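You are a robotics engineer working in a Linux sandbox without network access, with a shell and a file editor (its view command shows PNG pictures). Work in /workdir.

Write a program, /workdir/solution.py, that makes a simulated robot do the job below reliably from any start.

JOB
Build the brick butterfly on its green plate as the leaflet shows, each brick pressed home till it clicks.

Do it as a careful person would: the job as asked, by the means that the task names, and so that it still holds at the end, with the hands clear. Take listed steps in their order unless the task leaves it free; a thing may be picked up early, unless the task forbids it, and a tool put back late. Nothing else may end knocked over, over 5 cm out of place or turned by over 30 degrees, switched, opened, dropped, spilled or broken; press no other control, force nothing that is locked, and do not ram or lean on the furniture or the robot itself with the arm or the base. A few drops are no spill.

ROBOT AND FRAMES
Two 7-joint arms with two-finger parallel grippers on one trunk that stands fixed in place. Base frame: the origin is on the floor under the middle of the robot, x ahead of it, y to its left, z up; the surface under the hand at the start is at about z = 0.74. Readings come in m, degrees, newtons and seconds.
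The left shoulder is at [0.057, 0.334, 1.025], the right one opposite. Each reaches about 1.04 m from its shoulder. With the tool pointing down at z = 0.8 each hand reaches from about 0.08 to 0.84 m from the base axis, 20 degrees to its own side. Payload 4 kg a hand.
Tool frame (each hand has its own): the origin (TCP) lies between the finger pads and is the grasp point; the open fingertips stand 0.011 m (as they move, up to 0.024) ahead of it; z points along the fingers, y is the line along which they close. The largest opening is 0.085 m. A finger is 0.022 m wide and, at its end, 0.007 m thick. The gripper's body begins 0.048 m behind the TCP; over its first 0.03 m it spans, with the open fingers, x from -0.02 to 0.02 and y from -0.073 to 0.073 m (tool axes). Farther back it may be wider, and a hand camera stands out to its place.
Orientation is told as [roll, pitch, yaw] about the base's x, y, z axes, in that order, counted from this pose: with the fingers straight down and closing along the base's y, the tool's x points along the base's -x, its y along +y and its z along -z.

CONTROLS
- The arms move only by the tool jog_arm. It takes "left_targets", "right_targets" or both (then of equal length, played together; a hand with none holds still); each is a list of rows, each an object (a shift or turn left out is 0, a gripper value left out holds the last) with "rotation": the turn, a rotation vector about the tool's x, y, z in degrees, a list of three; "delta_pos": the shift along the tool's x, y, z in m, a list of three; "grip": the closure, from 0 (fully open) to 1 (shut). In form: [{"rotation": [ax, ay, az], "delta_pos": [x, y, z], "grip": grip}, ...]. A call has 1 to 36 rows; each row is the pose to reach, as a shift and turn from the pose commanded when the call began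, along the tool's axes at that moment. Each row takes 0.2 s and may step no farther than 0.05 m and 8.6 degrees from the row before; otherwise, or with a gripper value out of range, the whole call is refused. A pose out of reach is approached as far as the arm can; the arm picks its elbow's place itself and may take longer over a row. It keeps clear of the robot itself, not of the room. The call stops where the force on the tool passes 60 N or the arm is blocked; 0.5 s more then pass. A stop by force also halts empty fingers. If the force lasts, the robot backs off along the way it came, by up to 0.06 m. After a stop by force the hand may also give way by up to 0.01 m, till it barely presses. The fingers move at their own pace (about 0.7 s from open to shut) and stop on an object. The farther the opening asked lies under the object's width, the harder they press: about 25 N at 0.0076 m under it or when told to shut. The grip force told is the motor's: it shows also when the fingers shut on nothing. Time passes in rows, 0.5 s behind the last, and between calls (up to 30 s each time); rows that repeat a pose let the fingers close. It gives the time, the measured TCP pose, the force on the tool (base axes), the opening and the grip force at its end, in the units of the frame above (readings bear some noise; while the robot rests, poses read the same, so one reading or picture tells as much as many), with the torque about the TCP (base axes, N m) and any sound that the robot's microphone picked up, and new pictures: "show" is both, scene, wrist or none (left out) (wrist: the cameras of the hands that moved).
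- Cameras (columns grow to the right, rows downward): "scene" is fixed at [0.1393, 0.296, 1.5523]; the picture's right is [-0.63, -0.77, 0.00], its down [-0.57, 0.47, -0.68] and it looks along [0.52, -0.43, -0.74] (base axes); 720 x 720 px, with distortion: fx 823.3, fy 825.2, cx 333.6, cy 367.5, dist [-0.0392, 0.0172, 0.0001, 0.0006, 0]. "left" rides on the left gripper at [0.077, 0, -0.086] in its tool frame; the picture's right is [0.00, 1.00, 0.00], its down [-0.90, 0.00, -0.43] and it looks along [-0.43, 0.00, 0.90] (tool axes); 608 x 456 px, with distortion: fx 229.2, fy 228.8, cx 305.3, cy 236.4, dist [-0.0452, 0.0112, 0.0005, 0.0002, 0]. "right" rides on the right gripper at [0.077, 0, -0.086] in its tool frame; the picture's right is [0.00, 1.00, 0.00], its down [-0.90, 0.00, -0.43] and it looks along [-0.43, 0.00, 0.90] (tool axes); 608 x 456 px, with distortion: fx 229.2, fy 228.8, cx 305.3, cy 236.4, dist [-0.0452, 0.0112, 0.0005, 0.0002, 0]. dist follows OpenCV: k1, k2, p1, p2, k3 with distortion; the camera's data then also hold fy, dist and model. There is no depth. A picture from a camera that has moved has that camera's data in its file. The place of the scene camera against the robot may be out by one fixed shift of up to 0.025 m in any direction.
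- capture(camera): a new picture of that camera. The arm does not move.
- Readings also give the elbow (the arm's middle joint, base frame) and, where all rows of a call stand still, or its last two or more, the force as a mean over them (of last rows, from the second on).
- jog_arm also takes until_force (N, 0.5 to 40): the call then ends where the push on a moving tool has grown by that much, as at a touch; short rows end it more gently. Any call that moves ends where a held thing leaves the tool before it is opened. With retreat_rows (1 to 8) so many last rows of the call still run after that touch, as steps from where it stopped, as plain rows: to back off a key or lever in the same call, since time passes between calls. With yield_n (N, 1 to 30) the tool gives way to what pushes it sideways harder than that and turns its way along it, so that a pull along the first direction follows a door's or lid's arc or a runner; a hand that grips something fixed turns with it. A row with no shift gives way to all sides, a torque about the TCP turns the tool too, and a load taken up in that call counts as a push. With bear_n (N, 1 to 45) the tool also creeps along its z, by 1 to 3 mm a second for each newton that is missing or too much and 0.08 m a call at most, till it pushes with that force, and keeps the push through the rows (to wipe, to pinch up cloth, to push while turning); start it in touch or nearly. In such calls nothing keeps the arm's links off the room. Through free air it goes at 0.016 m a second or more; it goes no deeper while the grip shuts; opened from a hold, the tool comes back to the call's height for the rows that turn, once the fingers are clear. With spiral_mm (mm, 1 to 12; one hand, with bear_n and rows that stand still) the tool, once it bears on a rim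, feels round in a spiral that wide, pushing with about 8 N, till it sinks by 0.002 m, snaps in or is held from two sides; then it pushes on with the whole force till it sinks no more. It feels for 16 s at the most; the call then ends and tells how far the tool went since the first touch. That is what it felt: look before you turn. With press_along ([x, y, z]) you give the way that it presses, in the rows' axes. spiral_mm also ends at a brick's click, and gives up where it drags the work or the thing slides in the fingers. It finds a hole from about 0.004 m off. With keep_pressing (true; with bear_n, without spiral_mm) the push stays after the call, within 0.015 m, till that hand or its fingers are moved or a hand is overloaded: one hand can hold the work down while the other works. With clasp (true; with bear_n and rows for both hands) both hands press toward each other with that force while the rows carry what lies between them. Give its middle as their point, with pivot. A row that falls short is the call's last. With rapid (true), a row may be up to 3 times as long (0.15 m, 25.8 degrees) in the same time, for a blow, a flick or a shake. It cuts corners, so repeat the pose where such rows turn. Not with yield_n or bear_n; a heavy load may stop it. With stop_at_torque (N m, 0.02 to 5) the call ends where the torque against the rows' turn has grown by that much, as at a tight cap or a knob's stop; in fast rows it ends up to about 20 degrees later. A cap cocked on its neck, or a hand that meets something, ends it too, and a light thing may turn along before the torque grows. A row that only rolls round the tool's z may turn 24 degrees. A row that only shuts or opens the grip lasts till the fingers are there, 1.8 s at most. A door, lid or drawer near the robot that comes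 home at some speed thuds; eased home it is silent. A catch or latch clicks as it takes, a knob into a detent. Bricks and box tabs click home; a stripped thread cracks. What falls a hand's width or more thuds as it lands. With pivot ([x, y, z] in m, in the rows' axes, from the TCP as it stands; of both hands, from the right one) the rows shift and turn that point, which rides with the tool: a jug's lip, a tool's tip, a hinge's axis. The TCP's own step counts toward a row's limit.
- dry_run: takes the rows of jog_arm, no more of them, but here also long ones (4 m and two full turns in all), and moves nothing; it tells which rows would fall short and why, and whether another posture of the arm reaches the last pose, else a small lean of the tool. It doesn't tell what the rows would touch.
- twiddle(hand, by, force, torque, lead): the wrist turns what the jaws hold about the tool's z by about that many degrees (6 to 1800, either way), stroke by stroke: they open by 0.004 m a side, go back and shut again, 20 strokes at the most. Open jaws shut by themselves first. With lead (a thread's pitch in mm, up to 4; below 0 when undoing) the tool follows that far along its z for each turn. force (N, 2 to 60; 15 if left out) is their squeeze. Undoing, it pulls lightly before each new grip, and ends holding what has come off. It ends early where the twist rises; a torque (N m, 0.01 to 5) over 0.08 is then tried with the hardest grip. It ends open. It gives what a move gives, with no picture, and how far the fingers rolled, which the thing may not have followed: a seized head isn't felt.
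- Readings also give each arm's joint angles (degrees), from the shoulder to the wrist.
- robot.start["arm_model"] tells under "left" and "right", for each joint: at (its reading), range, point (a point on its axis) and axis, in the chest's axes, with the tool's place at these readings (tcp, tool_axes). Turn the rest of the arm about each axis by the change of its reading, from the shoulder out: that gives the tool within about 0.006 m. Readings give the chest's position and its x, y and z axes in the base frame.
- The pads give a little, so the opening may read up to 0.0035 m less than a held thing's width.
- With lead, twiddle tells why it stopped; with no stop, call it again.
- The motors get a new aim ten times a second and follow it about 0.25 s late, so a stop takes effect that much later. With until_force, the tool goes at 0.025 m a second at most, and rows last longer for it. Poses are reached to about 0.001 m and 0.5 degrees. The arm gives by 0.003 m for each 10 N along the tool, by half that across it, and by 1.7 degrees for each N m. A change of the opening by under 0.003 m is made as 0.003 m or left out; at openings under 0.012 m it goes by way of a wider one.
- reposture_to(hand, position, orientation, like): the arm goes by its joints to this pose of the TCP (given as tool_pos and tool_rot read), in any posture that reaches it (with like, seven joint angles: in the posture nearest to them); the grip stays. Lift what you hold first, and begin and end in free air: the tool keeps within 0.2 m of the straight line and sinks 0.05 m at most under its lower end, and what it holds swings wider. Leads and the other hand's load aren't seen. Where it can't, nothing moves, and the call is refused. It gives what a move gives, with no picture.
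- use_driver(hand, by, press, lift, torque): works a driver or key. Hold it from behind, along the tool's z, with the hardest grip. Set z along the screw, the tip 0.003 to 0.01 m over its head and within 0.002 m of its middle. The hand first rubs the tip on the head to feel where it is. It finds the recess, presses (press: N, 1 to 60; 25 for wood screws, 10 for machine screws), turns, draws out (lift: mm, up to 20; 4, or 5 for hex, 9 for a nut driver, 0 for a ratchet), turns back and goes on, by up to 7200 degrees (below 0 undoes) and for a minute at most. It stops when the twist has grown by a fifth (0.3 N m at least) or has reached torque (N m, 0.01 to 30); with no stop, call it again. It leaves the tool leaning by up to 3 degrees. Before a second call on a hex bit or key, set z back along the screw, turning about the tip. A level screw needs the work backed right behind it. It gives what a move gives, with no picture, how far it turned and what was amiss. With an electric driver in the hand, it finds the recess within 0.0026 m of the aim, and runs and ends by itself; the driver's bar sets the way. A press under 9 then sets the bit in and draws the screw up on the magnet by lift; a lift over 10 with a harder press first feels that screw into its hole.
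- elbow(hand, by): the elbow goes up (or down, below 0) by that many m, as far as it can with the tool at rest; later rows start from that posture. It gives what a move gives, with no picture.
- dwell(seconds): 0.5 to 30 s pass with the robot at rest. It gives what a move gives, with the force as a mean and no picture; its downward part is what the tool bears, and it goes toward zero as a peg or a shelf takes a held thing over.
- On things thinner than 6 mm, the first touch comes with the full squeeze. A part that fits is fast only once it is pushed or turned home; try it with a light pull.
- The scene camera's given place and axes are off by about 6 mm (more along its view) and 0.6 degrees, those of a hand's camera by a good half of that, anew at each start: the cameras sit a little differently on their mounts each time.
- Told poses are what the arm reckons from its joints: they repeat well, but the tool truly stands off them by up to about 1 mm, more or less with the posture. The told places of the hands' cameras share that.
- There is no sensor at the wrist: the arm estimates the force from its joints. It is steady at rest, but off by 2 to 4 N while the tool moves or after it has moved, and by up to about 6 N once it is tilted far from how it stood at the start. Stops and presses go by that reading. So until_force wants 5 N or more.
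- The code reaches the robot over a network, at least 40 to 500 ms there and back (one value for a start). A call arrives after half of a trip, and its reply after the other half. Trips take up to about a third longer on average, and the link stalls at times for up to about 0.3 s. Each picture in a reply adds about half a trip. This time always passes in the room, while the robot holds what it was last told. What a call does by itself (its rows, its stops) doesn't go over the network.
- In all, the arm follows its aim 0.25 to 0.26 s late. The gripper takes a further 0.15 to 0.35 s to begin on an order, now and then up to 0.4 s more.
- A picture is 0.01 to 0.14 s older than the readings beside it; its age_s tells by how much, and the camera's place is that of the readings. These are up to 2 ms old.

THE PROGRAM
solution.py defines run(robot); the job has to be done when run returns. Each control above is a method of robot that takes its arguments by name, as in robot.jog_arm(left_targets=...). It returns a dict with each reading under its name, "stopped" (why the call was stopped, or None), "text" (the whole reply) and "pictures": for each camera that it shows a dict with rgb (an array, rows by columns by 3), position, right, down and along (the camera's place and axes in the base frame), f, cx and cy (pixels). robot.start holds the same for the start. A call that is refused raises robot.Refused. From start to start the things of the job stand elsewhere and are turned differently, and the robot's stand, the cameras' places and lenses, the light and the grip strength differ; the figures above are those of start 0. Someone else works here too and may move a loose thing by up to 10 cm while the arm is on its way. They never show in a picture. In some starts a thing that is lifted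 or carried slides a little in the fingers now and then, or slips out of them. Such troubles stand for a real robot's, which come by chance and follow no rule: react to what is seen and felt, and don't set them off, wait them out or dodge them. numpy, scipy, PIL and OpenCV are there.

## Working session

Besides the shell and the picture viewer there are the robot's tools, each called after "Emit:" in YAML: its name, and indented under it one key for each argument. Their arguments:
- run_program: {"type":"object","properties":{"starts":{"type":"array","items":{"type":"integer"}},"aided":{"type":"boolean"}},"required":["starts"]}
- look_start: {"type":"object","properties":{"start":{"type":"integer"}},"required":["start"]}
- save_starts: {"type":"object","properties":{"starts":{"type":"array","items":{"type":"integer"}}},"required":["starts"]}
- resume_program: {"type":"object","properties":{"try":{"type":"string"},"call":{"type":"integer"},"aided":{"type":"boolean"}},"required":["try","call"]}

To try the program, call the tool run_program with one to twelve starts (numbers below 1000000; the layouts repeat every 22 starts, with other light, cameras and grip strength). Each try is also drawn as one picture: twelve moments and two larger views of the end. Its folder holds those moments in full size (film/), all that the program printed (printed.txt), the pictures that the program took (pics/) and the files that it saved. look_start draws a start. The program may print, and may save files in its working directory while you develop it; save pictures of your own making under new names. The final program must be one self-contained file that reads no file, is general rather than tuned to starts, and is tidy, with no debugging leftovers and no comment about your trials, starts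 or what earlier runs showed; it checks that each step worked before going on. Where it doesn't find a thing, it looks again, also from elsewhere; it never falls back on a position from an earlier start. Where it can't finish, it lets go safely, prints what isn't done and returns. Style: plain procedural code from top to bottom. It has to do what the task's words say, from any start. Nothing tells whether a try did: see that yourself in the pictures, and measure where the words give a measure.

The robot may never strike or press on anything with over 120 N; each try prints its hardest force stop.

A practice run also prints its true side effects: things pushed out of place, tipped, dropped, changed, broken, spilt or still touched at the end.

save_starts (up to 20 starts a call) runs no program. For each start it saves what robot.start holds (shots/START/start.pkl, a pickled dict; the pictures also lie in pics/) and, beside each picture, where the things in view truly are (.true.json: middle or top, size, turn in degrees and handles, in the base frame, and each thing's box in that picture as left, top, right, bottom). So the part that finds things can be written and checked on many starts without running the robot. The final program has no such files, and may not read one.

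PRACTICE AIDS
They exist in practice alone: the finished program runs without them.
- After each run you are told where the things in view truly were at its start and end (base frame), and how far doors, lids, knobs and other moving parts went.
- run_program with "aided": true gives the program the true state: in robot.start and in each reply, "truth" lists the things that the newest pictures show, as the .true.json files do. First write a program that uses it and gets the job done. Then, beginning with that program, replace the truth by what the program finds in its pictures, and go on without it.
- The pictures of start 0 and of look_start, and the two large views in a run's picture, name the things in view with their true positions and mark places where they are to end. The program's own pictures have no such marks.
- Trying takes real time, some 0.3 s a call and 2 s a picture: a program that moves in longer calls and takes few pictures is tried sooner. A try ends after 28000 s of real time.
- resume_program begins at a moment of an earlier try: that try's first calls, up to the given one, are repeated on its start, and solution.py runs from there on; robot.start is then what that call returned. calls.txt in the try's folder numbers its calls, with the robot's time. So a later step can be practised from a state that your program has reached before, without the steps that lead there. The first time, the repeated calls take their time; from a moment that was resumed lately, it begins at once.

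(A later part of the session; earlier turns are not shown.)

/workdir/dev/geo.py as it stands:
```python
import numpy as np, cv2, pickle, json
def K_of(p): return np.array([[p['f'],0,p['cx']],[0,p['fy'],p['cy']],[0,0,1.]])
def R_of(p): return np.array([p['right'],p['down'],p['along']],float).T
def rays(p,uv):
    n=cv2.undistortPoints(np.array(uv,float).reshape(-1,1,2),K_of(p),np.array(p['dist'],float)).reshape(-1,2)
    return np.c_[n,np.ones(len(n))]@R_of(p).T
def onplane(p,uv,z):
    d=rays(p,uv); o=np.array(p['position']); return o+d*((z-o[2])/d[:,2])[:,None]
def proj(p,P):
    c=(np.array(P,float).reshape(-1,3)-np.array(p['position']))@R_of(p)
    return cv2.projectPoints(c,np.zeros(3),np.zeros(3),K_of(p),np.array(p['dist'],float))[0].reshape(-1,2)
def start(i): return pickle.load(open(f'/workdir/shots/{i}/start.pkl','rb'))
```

View /workdir/v/L0.png

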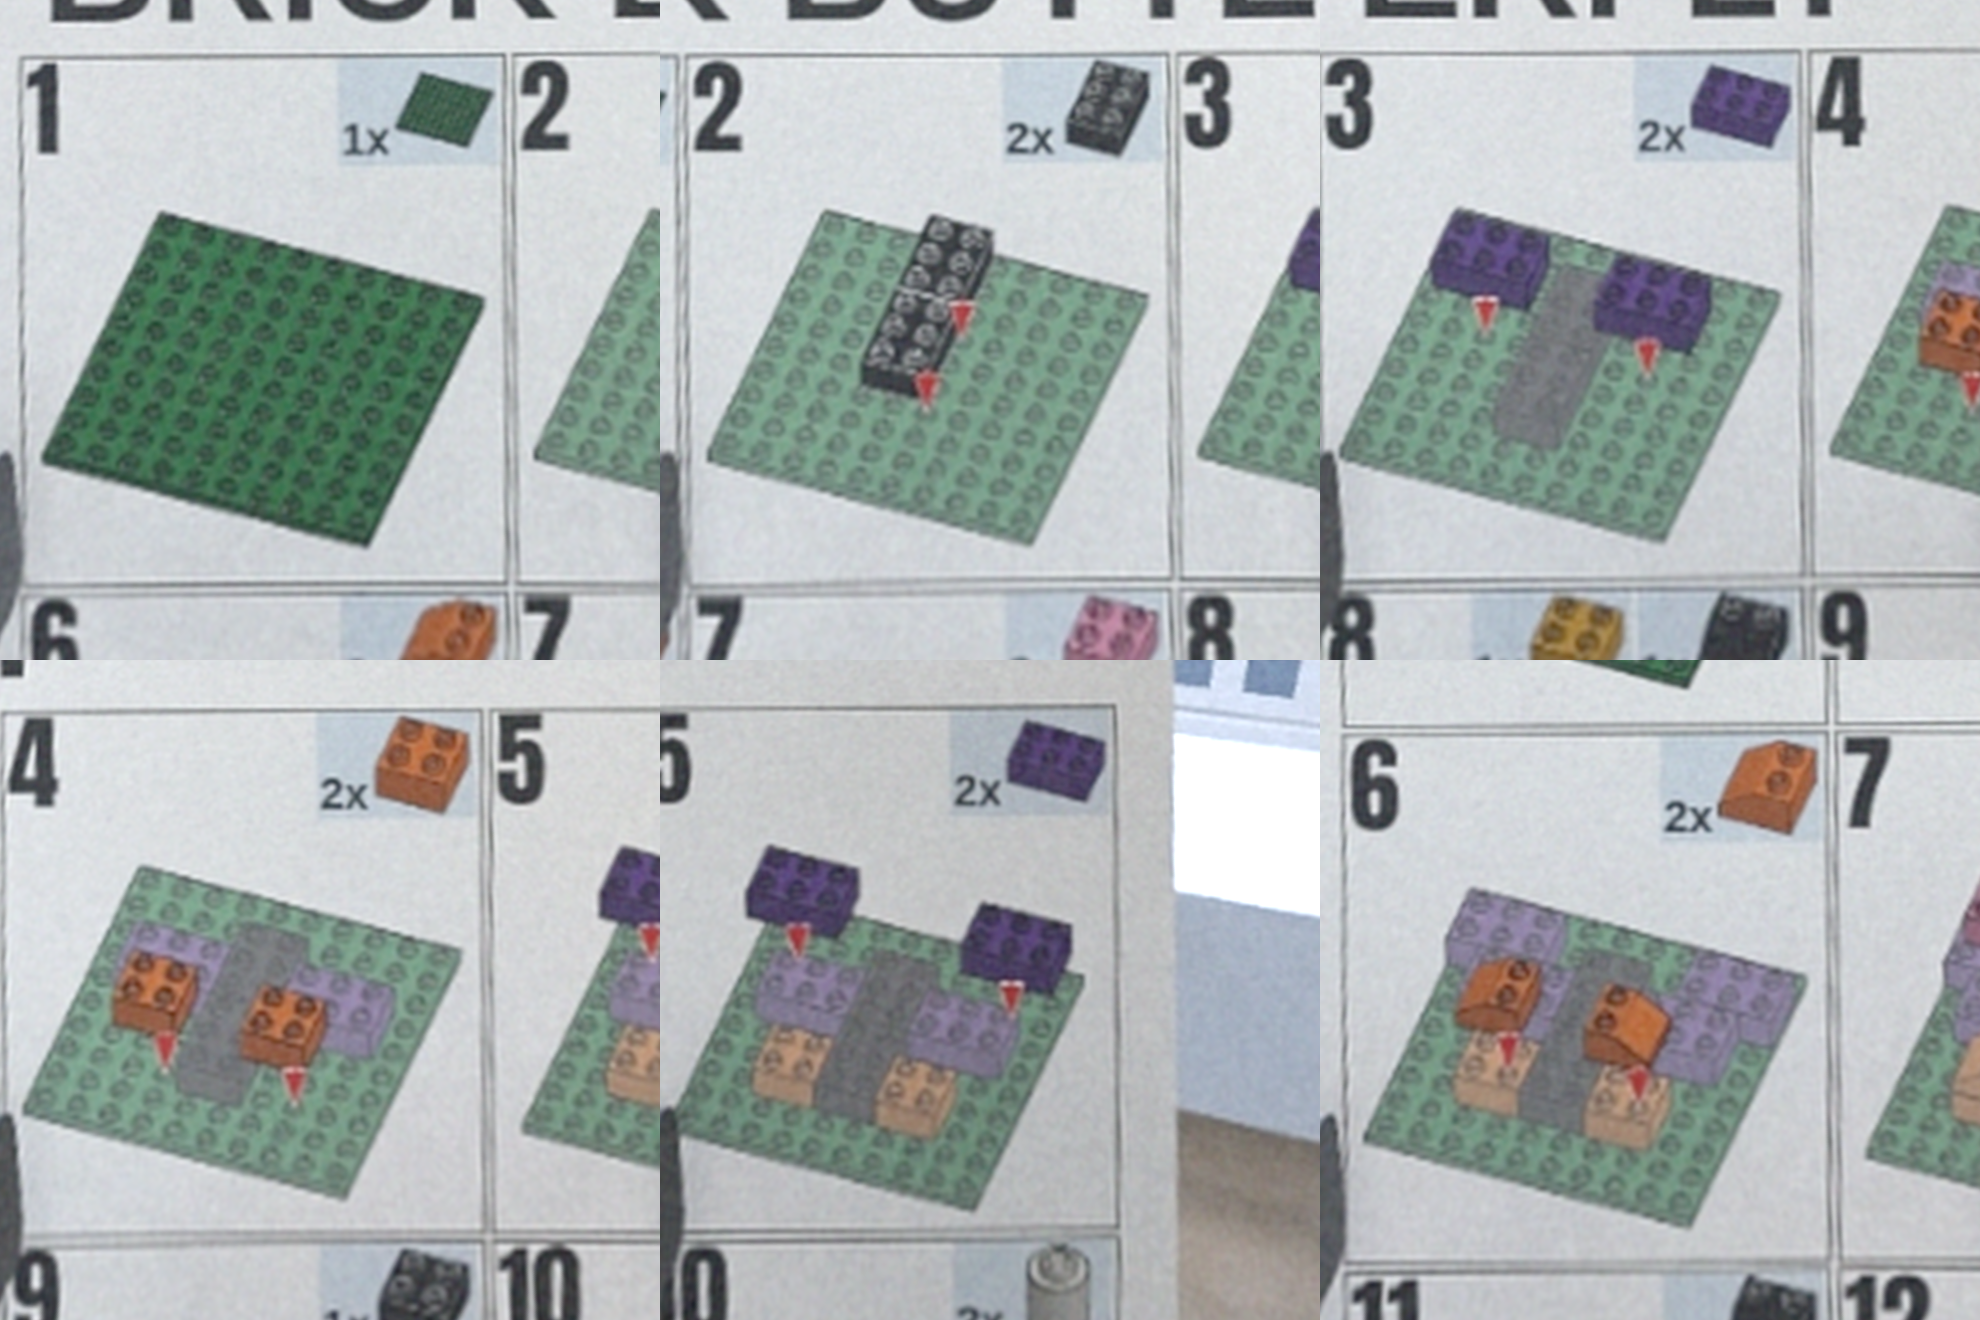

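View /workdir/v/L1.png

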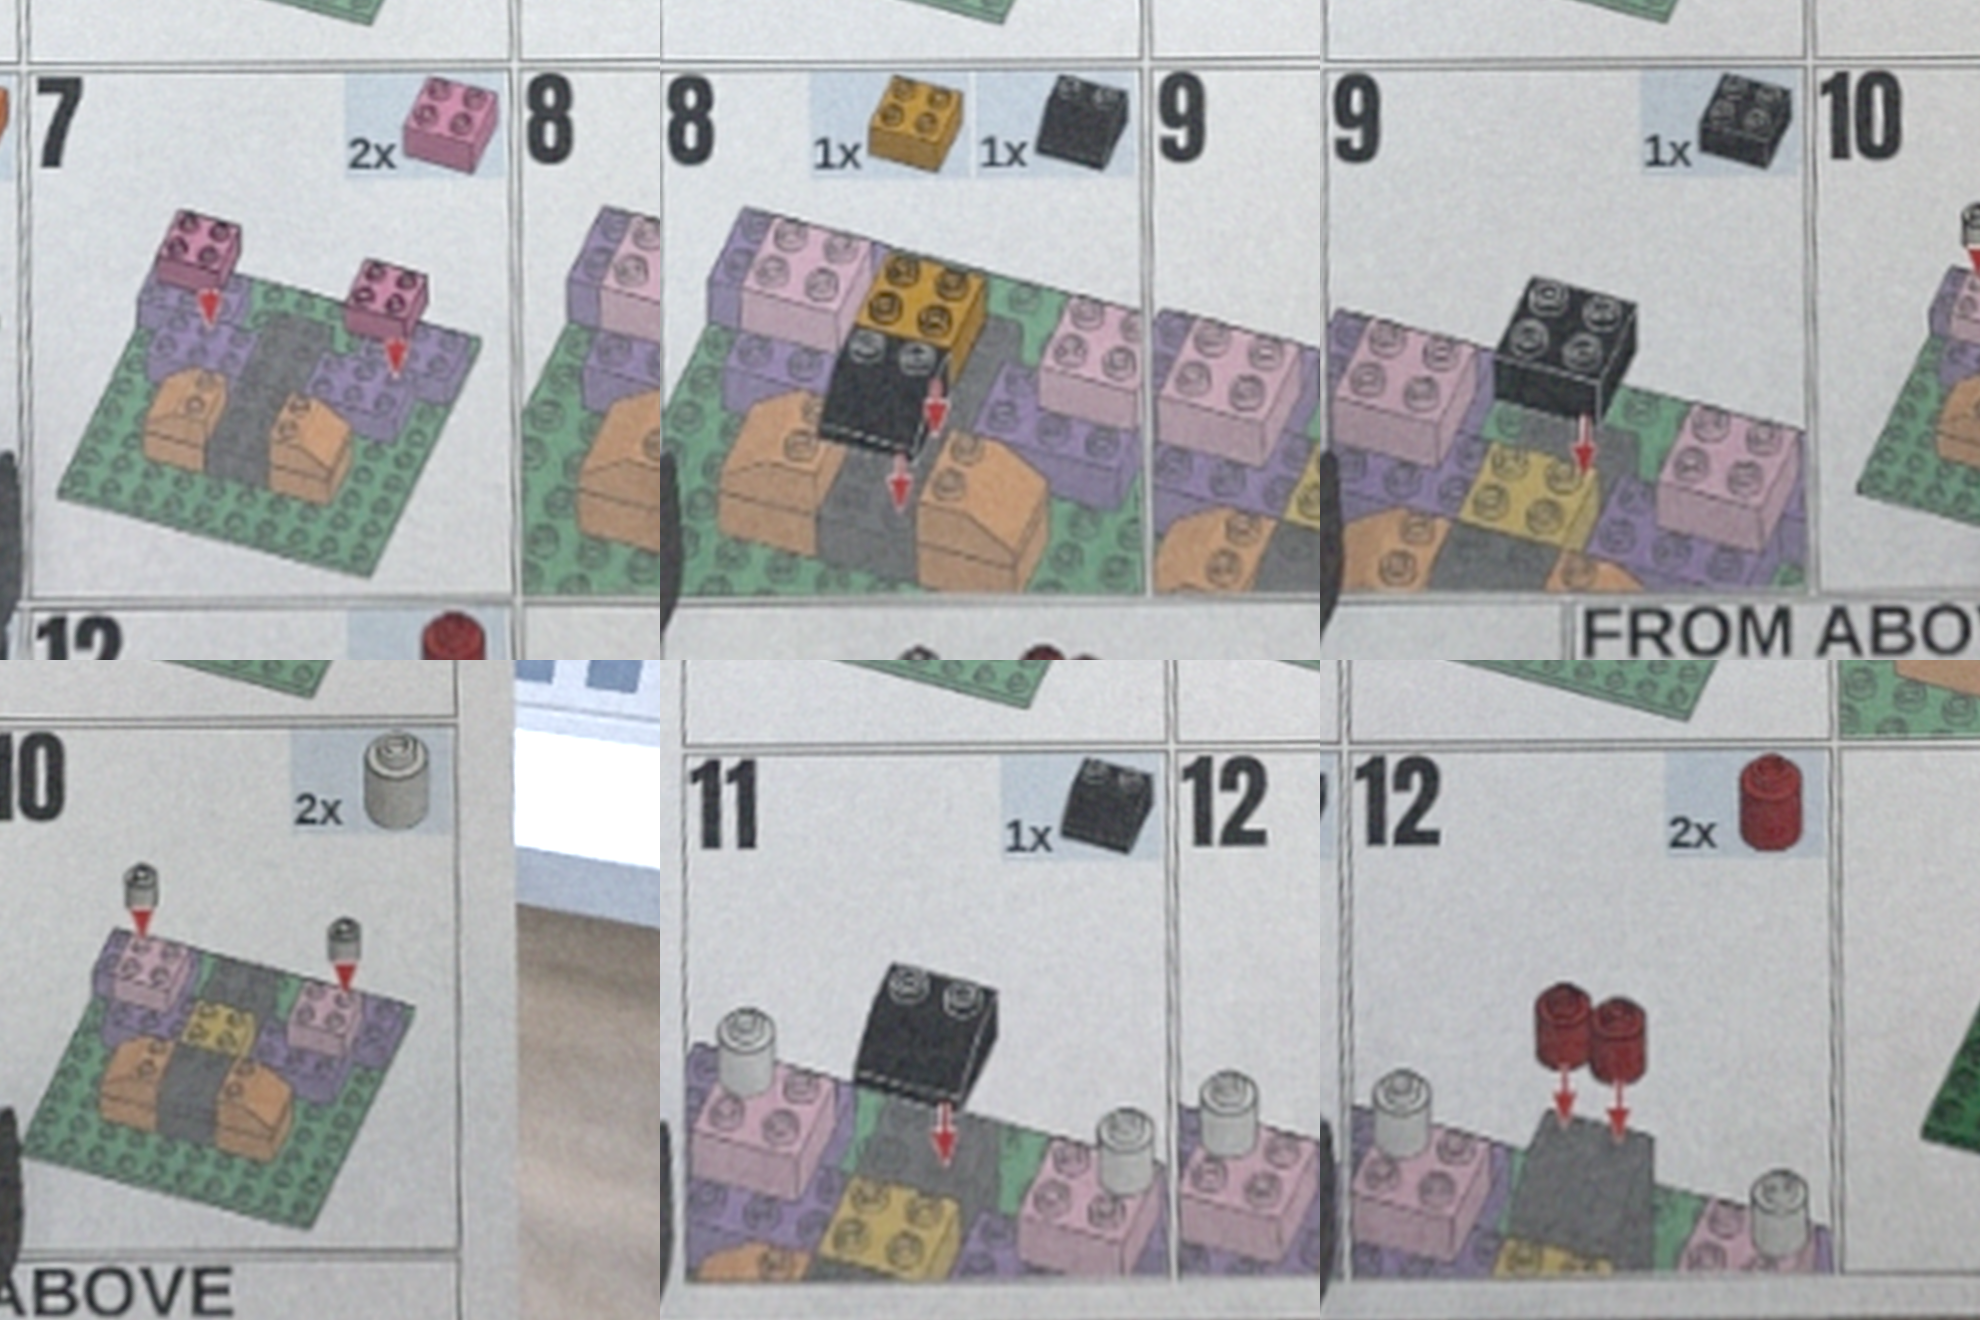

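View /workdir/v/L2.png

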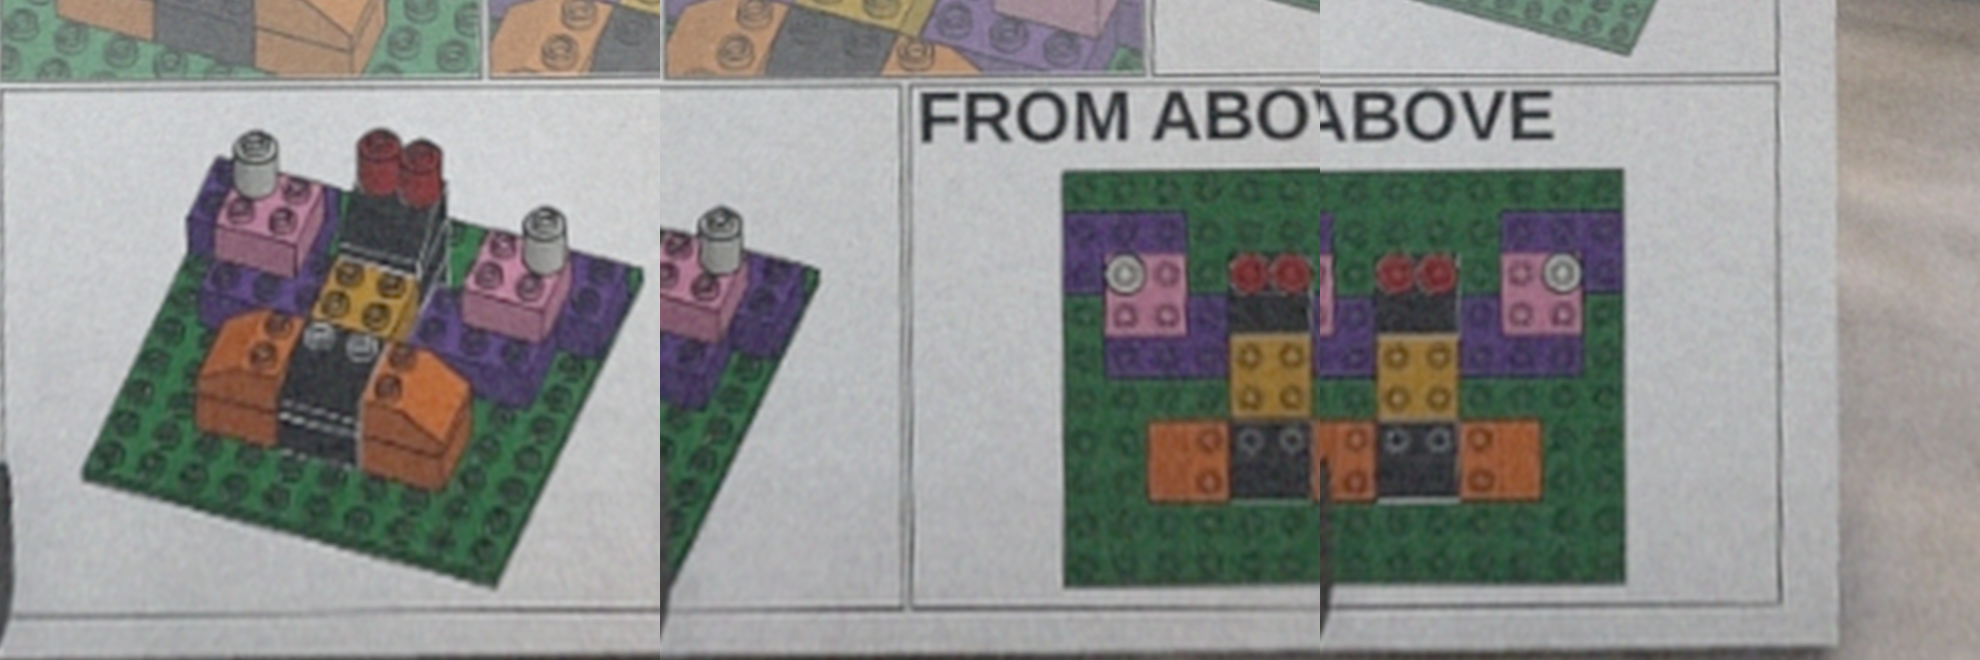

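```bash
cd /workdir; pip list 2>/dev/null
cat > dev/mv.py <<'E'
import numpy as np, cv2, pickle
from scipy.spatial.transform import Rotation as Rot
R0=np.diag([-1.,1,-1])
def pose(r,h): return np.array(r[h+'_tool_pos'],float), Rot.from_euler('xyz',r[h+'_tool_rot'],degrees=True).as_matrix()@R0
def down(yaw,pitch=0): return Rot.from_euler('z',yaw,degrees=True).as_matrix()@Rot.from_euler('y',pitch,degrees=True).as_matrix()@R0
CMD={};LOG=[]
SKIP=('chest','time')
def brief(r,h):
    o='left' if h=='right' else 'right'
    return ' | '.join(l.replace(h+'_','') for l in r['text'].split('\n') if not l.startswith(SKIP+(o,h+'_elbow',h+' joints allow','truth')))
def goto(robot,h,p,R,grip=None,step=0.04,rstep=8,hold=1,tag='',**kw):
    p0,Ra=CMD[h]
    rv=Rot.from_matrix(Ra.T@R).as_rotvec(degrees=True); d=Ra.T@(np.array(p)-p0)
    n=max(1,int(np.ceil(max(np.linalg.norm(d)/step,np.linalg.norm(rv)/rstep))))
    rows=[{'rotation':list(rv*k/n),'delta_pos':list(d*k/n)} for k in list(range(1,n+1))+[n]*hold]
    if grip is not None:
        for r in rows: r['grip']=grip
    r=robot.jog_arm(**{h+'_targets':rows},**kw)
    CMD[h]=(np.array(p,float),R)
    if r['stopped'] or 'out of reach' in r['text'] or 'bear_n' in kw: CMD[h]=pose(r,h)
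    LOG.append((tag,h,r))
    print(len(LOG),tag,np.round(p,4),'->',brief(r,h),'STOP:',r['stopped'])
    return r
def save(): pickle.dump([(t,h,dict(r)) for t,h,r in LOG],open('log.pkl','wb'))
E
cat dev/mv.py > solution.py; cat >> solution.py <<'E'
def run(robot):
    for h in('left','right'): CMD[h]=pose(robot.start,h)
    h='right'
    print(robot.dry_run(right_targets=[{'delta_pos':[-0.28,0,0.3]},{'delta_pos':[-0.30,0,0.3]},{'delta_pos':[-0.32,0,0.3]},{'delta_pos':[-0.36,0,0.3]}]))
    c=np.array([0.703,-0.27,0.74])
    for yaw,z,dx,dy in [(-30,0.15,0,0),(-90,0.15,0,0),(-90,0.07,0,0),(-180,0.07,0,0),(-180,0.15,0,0),(-265,0.15,0,0),(-265,0.07,0,0),(-180,0.05,-0.04,0.03)]:
        goto(robot,h,c+[dx,dy,z],down(yaw),hold=3,show='wrist',tag='plate')
    B=[('k23',0.565,-0.22),('ks',0.558,-0.338),('os',0.61,-0.432),('p23',0.568,-0.496),('y',0.678,-0.545),('pink',0.586,-0.594)]
    for n,x,y in B:
        for yaw in ((-180,-90) if n in('os','ks') else (-135,)):
            goto(robot,h,[x,y,0.80],down(yaw),hold=3,show='wrist',tag=n)
    # fingertip height against opening
    for g in (1,0.8,0.62,0.43,0):
        goto(robot,h,[0.66,-0.44,0.78],down(-180),hold=5,grip=g,show='wrist',tag='g')
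        goto(robot,h,[0.66,-0.44,0.745],down(-180),step=0.002,hold=0,until_force=6,tag='touch')
    goto(robot,h,[0.66,-0.44,0.85],down(-180))
    save()
E
```

```text
(no output)
```

Emit:
run_program:
  starts: [3]

```text
start 3: the program ran to its end; ended at 73 s after 28 calls; force stops 0; side effects: none; picture: runs/006_start3/film.png
truly, at the start (base frame, m): green base plate middle [0.703, -0.27, 0.745], turned -86.0 degrees; black two-by-three brick middle [0.751, 0.077, 0.752], turned -114.0 degrees; black two-by-three brick middle [0.565, -0.22, 0.752], turned 148.0 degrees; purple two-by-three brick middle [0.682, 0.006, 0.752], turned 156.0 degrees; purple two-by-three brick middle [0.658, 0.073, 0.752], turned -103.0 degrees; orange two-by-two brick middle [0.743, -0.613, 0.752], turned 53.0 degrees; orange two-by-two brick middle [0.649, -0.61, 0.752], turned 105.0 degrees; purple two-by-three brick middle [0.568, -0.496, 0.752], turned -155.0 degrees; purple two-by-three brick middle [0.542, -0.03, 0.752], turned -126.0 degrees; orange two-by-two sloped brick middle [0.61, -0.432, 0.752], turned 89.0 degrees; orange two-by-two sloped brick middle [0.712, 0.221, 0.752], turned -134.0 degrees; pink two-by-two brick middle [0.586, -0.594, 0.752], turned -50.0 degrees; pink two-by-two brick middle [0.661, -0.05, 0.752], turned 92.0 degrees; black two-by-two sloped brick middle [0.558, -0.338, 0.752], turned -17.0 degrees; yellow two-by-two brick middle [0.678, -0.545, 0.752], turned 51.0 degrees; black two-by-two brick middle [0.632, 0.175, 0.752], turned -162.0 degrees
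truly, at the end (base frame, m): green base plate middle [0.703, -0.27, 0.745], turned -86.0 degrees; black two-by-three brick middle [0.751, 0.077, 0.752], turned -114.0 degrees; black two-by-three brick middle [0.565, -0.22, 0.752], turned 148.0 degrees; purple two-by-three brick middle [0.682, 0.006, 0.752], turned 156.0 degrees; purple two-by-three brick middle [0.658, 0.073, 0.752], turned -103.0 degrees; orange two-by-two brick middle [0.743, -0.613, 0.752], turned 53.0 degrees; orange two-by-two brick middle [0.649, -0.61, 0.752], turned 105.0 degrees; purple two-by-three brick middle [0.568, -0.496, 0.752], turned -155.0 degrees; purple two-by-three brick middle [0.542, -0.03, 0.752], turned -126.0 degrees; orange two-by-two sloped brick middle [0.61, -0.432, 0.752], turned 89.0 degrees; orange two-by-two sloped brick middle [0.712, 0.221, 0.752], turned -134.0 degrees; pink two-by-two brick middle [0.586, -0.594, 0.752], turned -50.0 degrees; pink two-by-two brick middle [0.661, -0.05, 0.752], turned 92.0 degrees; black two-by-two sloped brick middle [0.558, -0.338, 0.752], turned -17.0 degrees; yellow two-by-two brick middle [0.678, -0.545, 0.752], turned 51.0 degrees; black two-by-two brick middle [0.632, 0.175, 0.752], turned -162.0 degrees
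.07, -0.02, -0.03] | width: 0.032 | finger_force: 0.3 | joint angles: [-19.9, 58.9, -20.2, 68.0, 20.9, 56.3, -2.7] | stopped in row 12 (right hand): the force on the tool changed by as much as was asked; the commanded pose now lies on the row's line, as far along as the tool got STOP: stopped in row 12 (right hand): the force on the tool changed by as much as was asked; the commanded pose now lies on the row's line, as far along as the tool got
23 g [ 0.66 -0.44  0.78] -> tool_pos: [0.6596, -0.4403, 0.7797] | tool_rot: [0.1, 0.1, -180.0] | ft_force: [1.1, 0.4, 0.7] | mean force: [0.93, 0.44, 0.7] | ft_torque: [0.06, 0.14, -0.04] | width: 0.0488 | finger_force: 0.1 | joint angles: [-20.0, 57.6, -20.5, 67.3, 20.4, 58.3, -2.3] STOP: None
24 touch [ 0.66  -0.44   0.745] -> tool_pos: [0.6602, -0.4402, 0.7608] | tool_rot: [0.0, 0.1, -180.0] | ft_force: [-0.1, 0.0, 1.8] | ft_torque: [0.0, 0.07, -0.06] | width: 0.0491 | finger_force: 0.5 | joint angles: [-19.8, 59.2, -19.9, 67.6, 20.6, 56.4, -2.4] | stopped in row 13 (right hand): the force on the tool changed by as much as was asked; the commanded pose now lies on the row's line, as far along as the tool got STOP: stopped in row 13 (right hand): the force on the tool changed by as much as was asked; the commanded pose now lies on the row's line, as far along as the tool got
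25 g [ 0.66 -0.44  0.78] -> tool_pos: [0.6602, -0.4406, 0.7797] | tool_rot: [0.0, 0.1, -180.0] | ft_force: [0.8, 0.7, 0.9] | mean force: [0.59, 0.76, 0.91] | ft_torque: [-0.05, 0.14, -0.14] | width: 0.0848 | finger_force: 0.1 | joint angles: [-19.9, 57.7, -20.2, 67.2, 20.0, 58.4, -2.0] STOP: None
26 touch [ 0.66  -0.44   0.745] -> tool_pos: [0.6599, -0.4399, 0.7508] | tool_rot: [0.0, 0.0, -179.9] | ft_force: [-0.7, 1.0, 2.5] | ft_torque: [-0.04, -0.12, -0.01] | width: 0.0852 | finger_force: 0.3 | joint angles: [-19.6, 60.0, -19.4, 67.9, 20.4, 55.3, -2.3] | stopped in row 18 (right hand): the force on the tool changed by as much as was asked; the commanded pose now lies on the row's line, as far along as the tool got STOP: stopped in row 18 (right hand): the force on the tool changed by as much as was asked; the commanded pose now lies on the row's line, as far along as the tool got
27  [ 0.66 -0.44  0.85] -> tool_pos: [0.6611, -0.4396, 0.8499] | tool_rot: [0.0, 0.1, -180.0] | ft_force: [-0.4, 0.5, 1.4] | ft_torque: [-0.09, -0.03, -0.04] | width: 0.0848 | finger_force: 0.0 | joint angles: [-19.7, 52.5, -20.6, 63.8, 17.7, 66.4, -0.3] STOP: None
```

```bash
cd /workdir; cut -c1-420 runs/006_start3/printed.txt | head -24
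```

```text
{'stopped': None, 'text': 'right hand would fall short: row 3, 4 (row 3: joint 4 at its end (1 is at the shoulder); short by 0.016 m and 0.0 degrees; no clear posture reaches the last pose from here; it does with the tool turned by [21.0, -21.0, 0.0] degrees about the base axes)', 'right hand would fall short': 'row 3, 4 (row 3: joint 4 at its end (1 is at the shoulder); short by 0.016 m and 0.0 degrees; no clear pos
1 plate [ 0.703 -0.27   0.89 ] -> tool_pos: [0.7031, -0.2696, 0.8896] | tool_rot: [-0.2, 0.1, -29.8] | ft_force: [0.1, 0.9, 1.3] | mean force: [0.4, 0.54, 1.24] | ft_torque: [0.0, 0.07, -0.15] | width: 0.0852 | finger_force: 0.1 | joint angles: [-9.4, 60.7, -45.7, 48.1, 39.0, 82.9, 127.0] STOP: None
2 plate [ 0.703 -0.27   0.89 ] -> tool_pos: [0.7031, -0.2696, 0.89] | tool_rot: [0.1, -0.2, -90.0] | ft_force: [-0.1, 0.9, 0.0] | mean force: [0.29, 0.92, -0.12] | ft_torque: [-0.1, 0.05, -0.01] | width: 0.0852 | finger_force: 0.0 | joint angles: [-6.7, 58.2, -35.7, 48.6, 30.5, 80.3, 70.3] STOP: None
3 plate [ 0.703 -0.27   0.81 ] -> tool_pos: [0.7029, -0.2697, 0.8097] | tool_rot: [0.0, -0.2, -90.0] | ft_force: [0.2, -0.5, 0.0] | mean force: [0.22, -0.18, 0.01] | ft_torque: [0.1, 0.03, 0.03] | width: 0.0852 | finger_force: 0.1 | joint angles: [-7.2, 62.6, -33.8, 54.6, 31.9, 70.5, 68.3] STOP: None
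4 plate [ 0.703 -0.27   0.81 ] -> tool_pos: [0.7034, -0.2692, 0.8094] | tool_rot: [-0.1, 0.0, -179.9] | ft_force: [-0.9, 1.5, 0.8] | mean force: [-0.68, 1.06, 0.97] | ft_torque: [-0.13, -0.22, -0.11] | width: 0.0852 | finger_force: 0.1 | joint angles: [-1.0, 59.6, -15.8, 54.8, 14.6, 67.2, -12.8] STOP: None
5 plate [ 0.703 -0.27   0.89 ] -> tool_pos: [0.703, -0.2701, 0.8902] | tool_rot: [-0.1, 0.0, -179.9] | ft_force: [-0.3, 1.3, 0.8] | mean force: [-0.7, 0.91, 1.07] | ft_torque: [-0.18, -0.04, -0.02] | width: 0.0852 | finger_force: 0.1 | joint angles: [-1.2, 55.2, -17.6, 49.0, 14.6, 77.4, -12.2] STOP: None
6 plate [ 0.703 -0.27   0.89 ] -> tool_pos: [0.7029, -0.2692, 0.8896] | tool_rot: [-0.1, -0.2, 95.2] | ft_force: [-0.6, 0.2, 1.1] | mean force: [-0.57, 0.22, 1.07] | ft_torque: [0.06, -0.09, -0.03] | width: 0.0852 | finger_force: 0.0 | joint angles: [5.5, 53.9, 0.9, 49.7, -1.0, 76.3, -89.6] STOP: None
7 plate [ 0.703 -0.27   0.81 ] -> tool_pos: [0.7031, -0.2694, 0.8099] | tool_rot: [0.0, -0.2, 95.2] | ft_force: [-0.1, -0.6, 1.3] | mean force: [0.06, -0.24, 0.95] | ft_torque: [0.18, 0.09, 0.05] | width: 0.0852 | finger_force: 0.1 | joint angles: [5.1, 58.3, -0.2, 55.5, 0.0, 66.2, -90.0] STOP: None
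8 plate [ 0.663 -0.24   0.79 ] -> tool_pos: [0.6625, -0.2395, 0.7902] | tool_rot: [0.3, 0.0, 179.9] | ft_force: [1.5, 0.7, 0.8] | mean force: [1.46, 0.55, 0.81] | ft_torque: [-0.04, 0.22, -0.06] | width: 0.0852 | finger_force: 0.0 | joint angles: [-0.4, 56.6, -19.2, 67.0, 18.9, 59.3, -20.6] STOP: None
9 k23 [ 0.565 -0.22   0.8  ] -> tool_pos: [0.5647, -0.2195, 0.8001] | tool_rot: [0.0, 0.0, -134.9] | ft_force: [1.6, 0.9, 0.1] | mean force: [1.59, 1.12, 0.13] | ft_torque: [-0.05, 0.27, -0.01] | width: 0.0852 | finger_force: 0.2 | joint angles: [-5.2, 48.0, -29.8, 89.6, 28.8, 50.2, 10.0] STOP: None
10 ks [ 0.558 -0.338  0.8  ] -> tool_pos: [0.558, -0.3378, 0.8002] | tool_rot: [-0.1, 0.0, -179.9] | ft_force: [0.3, 1.3, 0.6] | mean force: [0.31, 1.2, 0.56] | ft_torque: [-0.24, 0.1, -0.01] | width: 0.0852 | finger_force: 0.0 | joint angles: [-13.4, 44.0, -19.8, 93.9, 19.2, 45.5, -14.8] STOP: None
11 ks [ 0.558 -0.338  0.8  ] -> tool_pos: [0.558, -0.3378, 0.8001] | tool_rot: [0.2, 0.0, -89.8] | ft_force: [0.1, -0.1, 1.1] | mean force: [0.1, 0.1, 1.19] | ft_torque: [-0.02, 0.11, 0.08] | width: 0.0852 | finger_force: 0.1 | joint angles: [-25.8, 50.2, -42.3, 93.6, 40.7, 52.4, 58.2] STOP: None
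12 os [ 0.61  -0.432  0.8  ] -> tool_pos: [0.6103, -0.4315, 0.8001] | tool_rot: [-0.1, -0.2, 179.9] | ft_force: [-0.7, 1.5, 1.9] | mean force: [-0.65, 1.45, 1.86] | ft_torque: [-0.25, -0.1, -0.05] | width: 0.0852 | finger_force: 0.0 | joint angles: [-21.6, 50.4, -20.3, 79.5, 19.3, 53.7, -3.5] STOP: None
13 os [ 0.61  -0.432  0.8  ] -> tool_pos: [0.6105, -0.4315, 0.7999] | tool_rot: [0.1, -0.2, -90.0] | ft_force: [-0.2, 1.1, 0.7] | mean force: [-0.18, 0.95, 0.77] | ft_torque: [-0.03, 0.01, -0.14] | width: 0.0852 | finger_force: 0.0 | joint angles: [-32.0, 56.2, -42.5, 79.3, 40.6, 60.1, 71.9] STOP: None
14 p23 [ 0.568 -0.496  0.8  ] -> tool_pos: [0.5686, -0.4956, 0.8005] | tool_rot: [0.0, 0.1, -134.9] | ft_force: [-0.2, 1.9, -0.1] | mean force: [-0.33, 1.58, 0.12] | ft_torque: [-0.27, 0.0, -0.1] | width: 0.0852 | finger_force: 0.0 | joint angles: [-36.2, 50.4, -32.1, 85.3, 30.7, 53.2, 39.9] STOP: None
15 y [ 0.678 -0.545  0.8  ] -> tool_pos: [0.6781, -0.5449, 0.8003] | tool_rot: [0.0, 0.1, -134.9] | ft_force: [0.1, 0.5, 1.1] | mean force: [0.12, 0.61, 1.1] | ft_torque: [0.0, -0.11, -0.06] | width: 0.0852 | finger_force: 0.1 | joint angles: [-30.4, 63.9, -30.9, 52.1, 29.2, 70.2, 50.1] STOP: None
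16 pink [ 0.586 -0.594  0.8  ] -> tool_pos: [0.5859, -0.5935, 0.8004] | tool_rot: [0.0, 0.1, -134.9] | ft_force: [1.1, 1.1, 0.9] | mean force: [0.48, 0.85, 0.74] | ft_torque: [-0.19, 0.21, -0.03] | width: 0.0852 | finger_force: 0.0 | joint angles: [-42.6, 56.2, -33.0, 72.1, 31.2, 60.5, 51.4] STOP: None
17 g [ 0.66 -0.44  0.78] -> tool_pos: [0.6599, -0.4394, 0.7796] | tool_rot: [-0.1, -0.1, 180.0] | ft_force: [-1.2, 0.5, 1.0] | mean force: [-0.57, 0.1, 0.71] | ft_torque: [-0.05, -0.24, -0.06] | width: 0.0 | finger_force: 25.1 | joint angles: [-19.7, 57.7, -19.9, 67.0, 19.6, 58.6, -1.8] STOP: None
18 touch [ 0.66  -0.44   0.745] -> tool_pos: [0.6599, -0.4398, 0.7637] | tool_rot: [-0.1, -0.1, 180.0] | ft_force: [-0.5, 0.8, 2.7] | ft_torque: [-0.03, 0.07, -0.01] | width: 0.0 | finger_force: 25.3 | joint angles: [-20.2, 59.2, -20.8, 67.4, 21.2, 57.1, -2.8] | stopped in row 12 (right hand): the force on the tool changed by as much as was asked; the commanded pose now lies on the row's line, as far along as the too
19 g [ 0.66 -0.44  0.78] -> tool_pos: [0.6598, -0.4402, 0.7795] | tool_rot: [-0.1, -0.1, -180.0] | ft_force: [0.8, 2.2, 0.4] | mean force: [0.62, 1.92, 0.5] | ft_torque: [-0.12, 0.23, -0.23] | width: 0.0168 | finger_force: 0.0 | joint angles: [-20.3, 57.9, -21.0, 67.0, 20.8, 58.8, -2.4] STOP: None
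20 touch [ 0.66  -0.44   0.745] -> tool_pos: [0.6603, -0.4399, 0.7639] | tool_rot: [-0.1, -0.1, 180.0] | ft_force: [-0.1, 0.0, 3.2] | ft_torque: [0.11, -0.14, -0.03] | width: 0.0168 | finger_force: 0.0 | joint angles: [-20.1, 59.2, -20.6, 67.2, 21.0, 57.2, -2.6] | stopped in row 10 (right hand): the force on the tool changed by as much as was asked; the commanded pose now lies on the row's line, as far along as the t
21 g [ 0.66 -0.44  0.78] -> tool_pos: [0.6596, -0.4397, 0.7797] | tool_rot: [0.1, 0.3, -180.0] | ft_force: [0.2, 0.2, 0.6] | mean force: [0.23, 0.3, 0.65] | ft_torque: [0.1, 0.02, -0.02] | width: 0.032 | finger_force: 0.1 | joint angles: [-20.1, 57.5, -20.7, 67.7, 20.7, 57.9, -2.6] STOP: None
22 touch [ 0.66  -0.44   0.745] -> tool_pos: [0.6597, -0.4397, 0.7632] | tool_rot: [0.1, 0.2, -180.0] | ft_force: [-1.0, 1.5, 2.8] | ft_torque: [-0.07, -0.02, -0.03] | width: 0.032 | finger_force: 0.3 | joint angles: [-19.9, 58.9, -20.2, 68.0, 20.9, 56.3, -2.7] | stopped in row 12 (right hand): the force on the tool changed by as much as was asked; the commanded pose now lies on the row's line, as far along as the to
23 g [ 0.66 -0.44  0.78] -> tool_pos: [0.6596, -0.4403, 0.7797] | tool_rot: [0.1, 0.1, -180.0] | ft_force: [1.1, 0.4, 0.7] | mean force: [0.93, 0.44, 0.7] | ft_torque: [0.06, 0.14, -0.04] | width: 0.0488 | finger_force: 0.1 | joint angles: [-20.0, 57.6, -20.5, 67.3, 20.4, 58.3, -2.3] STOP: None
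```

```bash
cd /workdir/dev; python3 -c "
from geo import *
L=pickle.load(open('../runs/006_start3/log.pkl','rb'))
print(L[0][2].keys())
ims=[r['pictures']['right']['rgb'][...,::-1] for t,h,r in L if r.get('pictures')]
print(len(ims))
cv2.imwrite('../v/a.png',np.vstack([np.hstack([ims[i] for i in (1,2,3)]),np.hstack([ims[i] for i in (7,16,18)])]))
cr=[cv2.resize(ims[i][205:305,255:355],None,fx=4.5,fy=4.5,interpolation=cv2.INTER_CUBIC) for i in range(8,16)]
cv2.imwrite('../v/b.png',np.vstack([np.hstack(cr[:4]),np.hstack(cr[4:])]))
cv2.imwrite('../v/c.png',cv2.resize(ims[7][130:330,155:455],None,fx=4,fy=4,interpolation=cv2.INTER_CUBIC))
"
```

```text
dict_keys(['stopped', 'text', 'time', 'left_tool_pos', 'left_tool_rot', 'left_ft_force', 'left_mean force', 'left_ft_torque', 'left_width', 'left_finger_force', 'left_joint angles', 'left_elbow', 'right_tool_pos', 'right_tool_rot', 'right_ft_force', 'right_mean force', 'right_ft_torque', 'right_width', 'right_finger_force', 'right_joint angles', 'right_elbow', "right joints allow a turn about the tool's z of", 'chest position', 'chest axes', 'pictures'])
21
```

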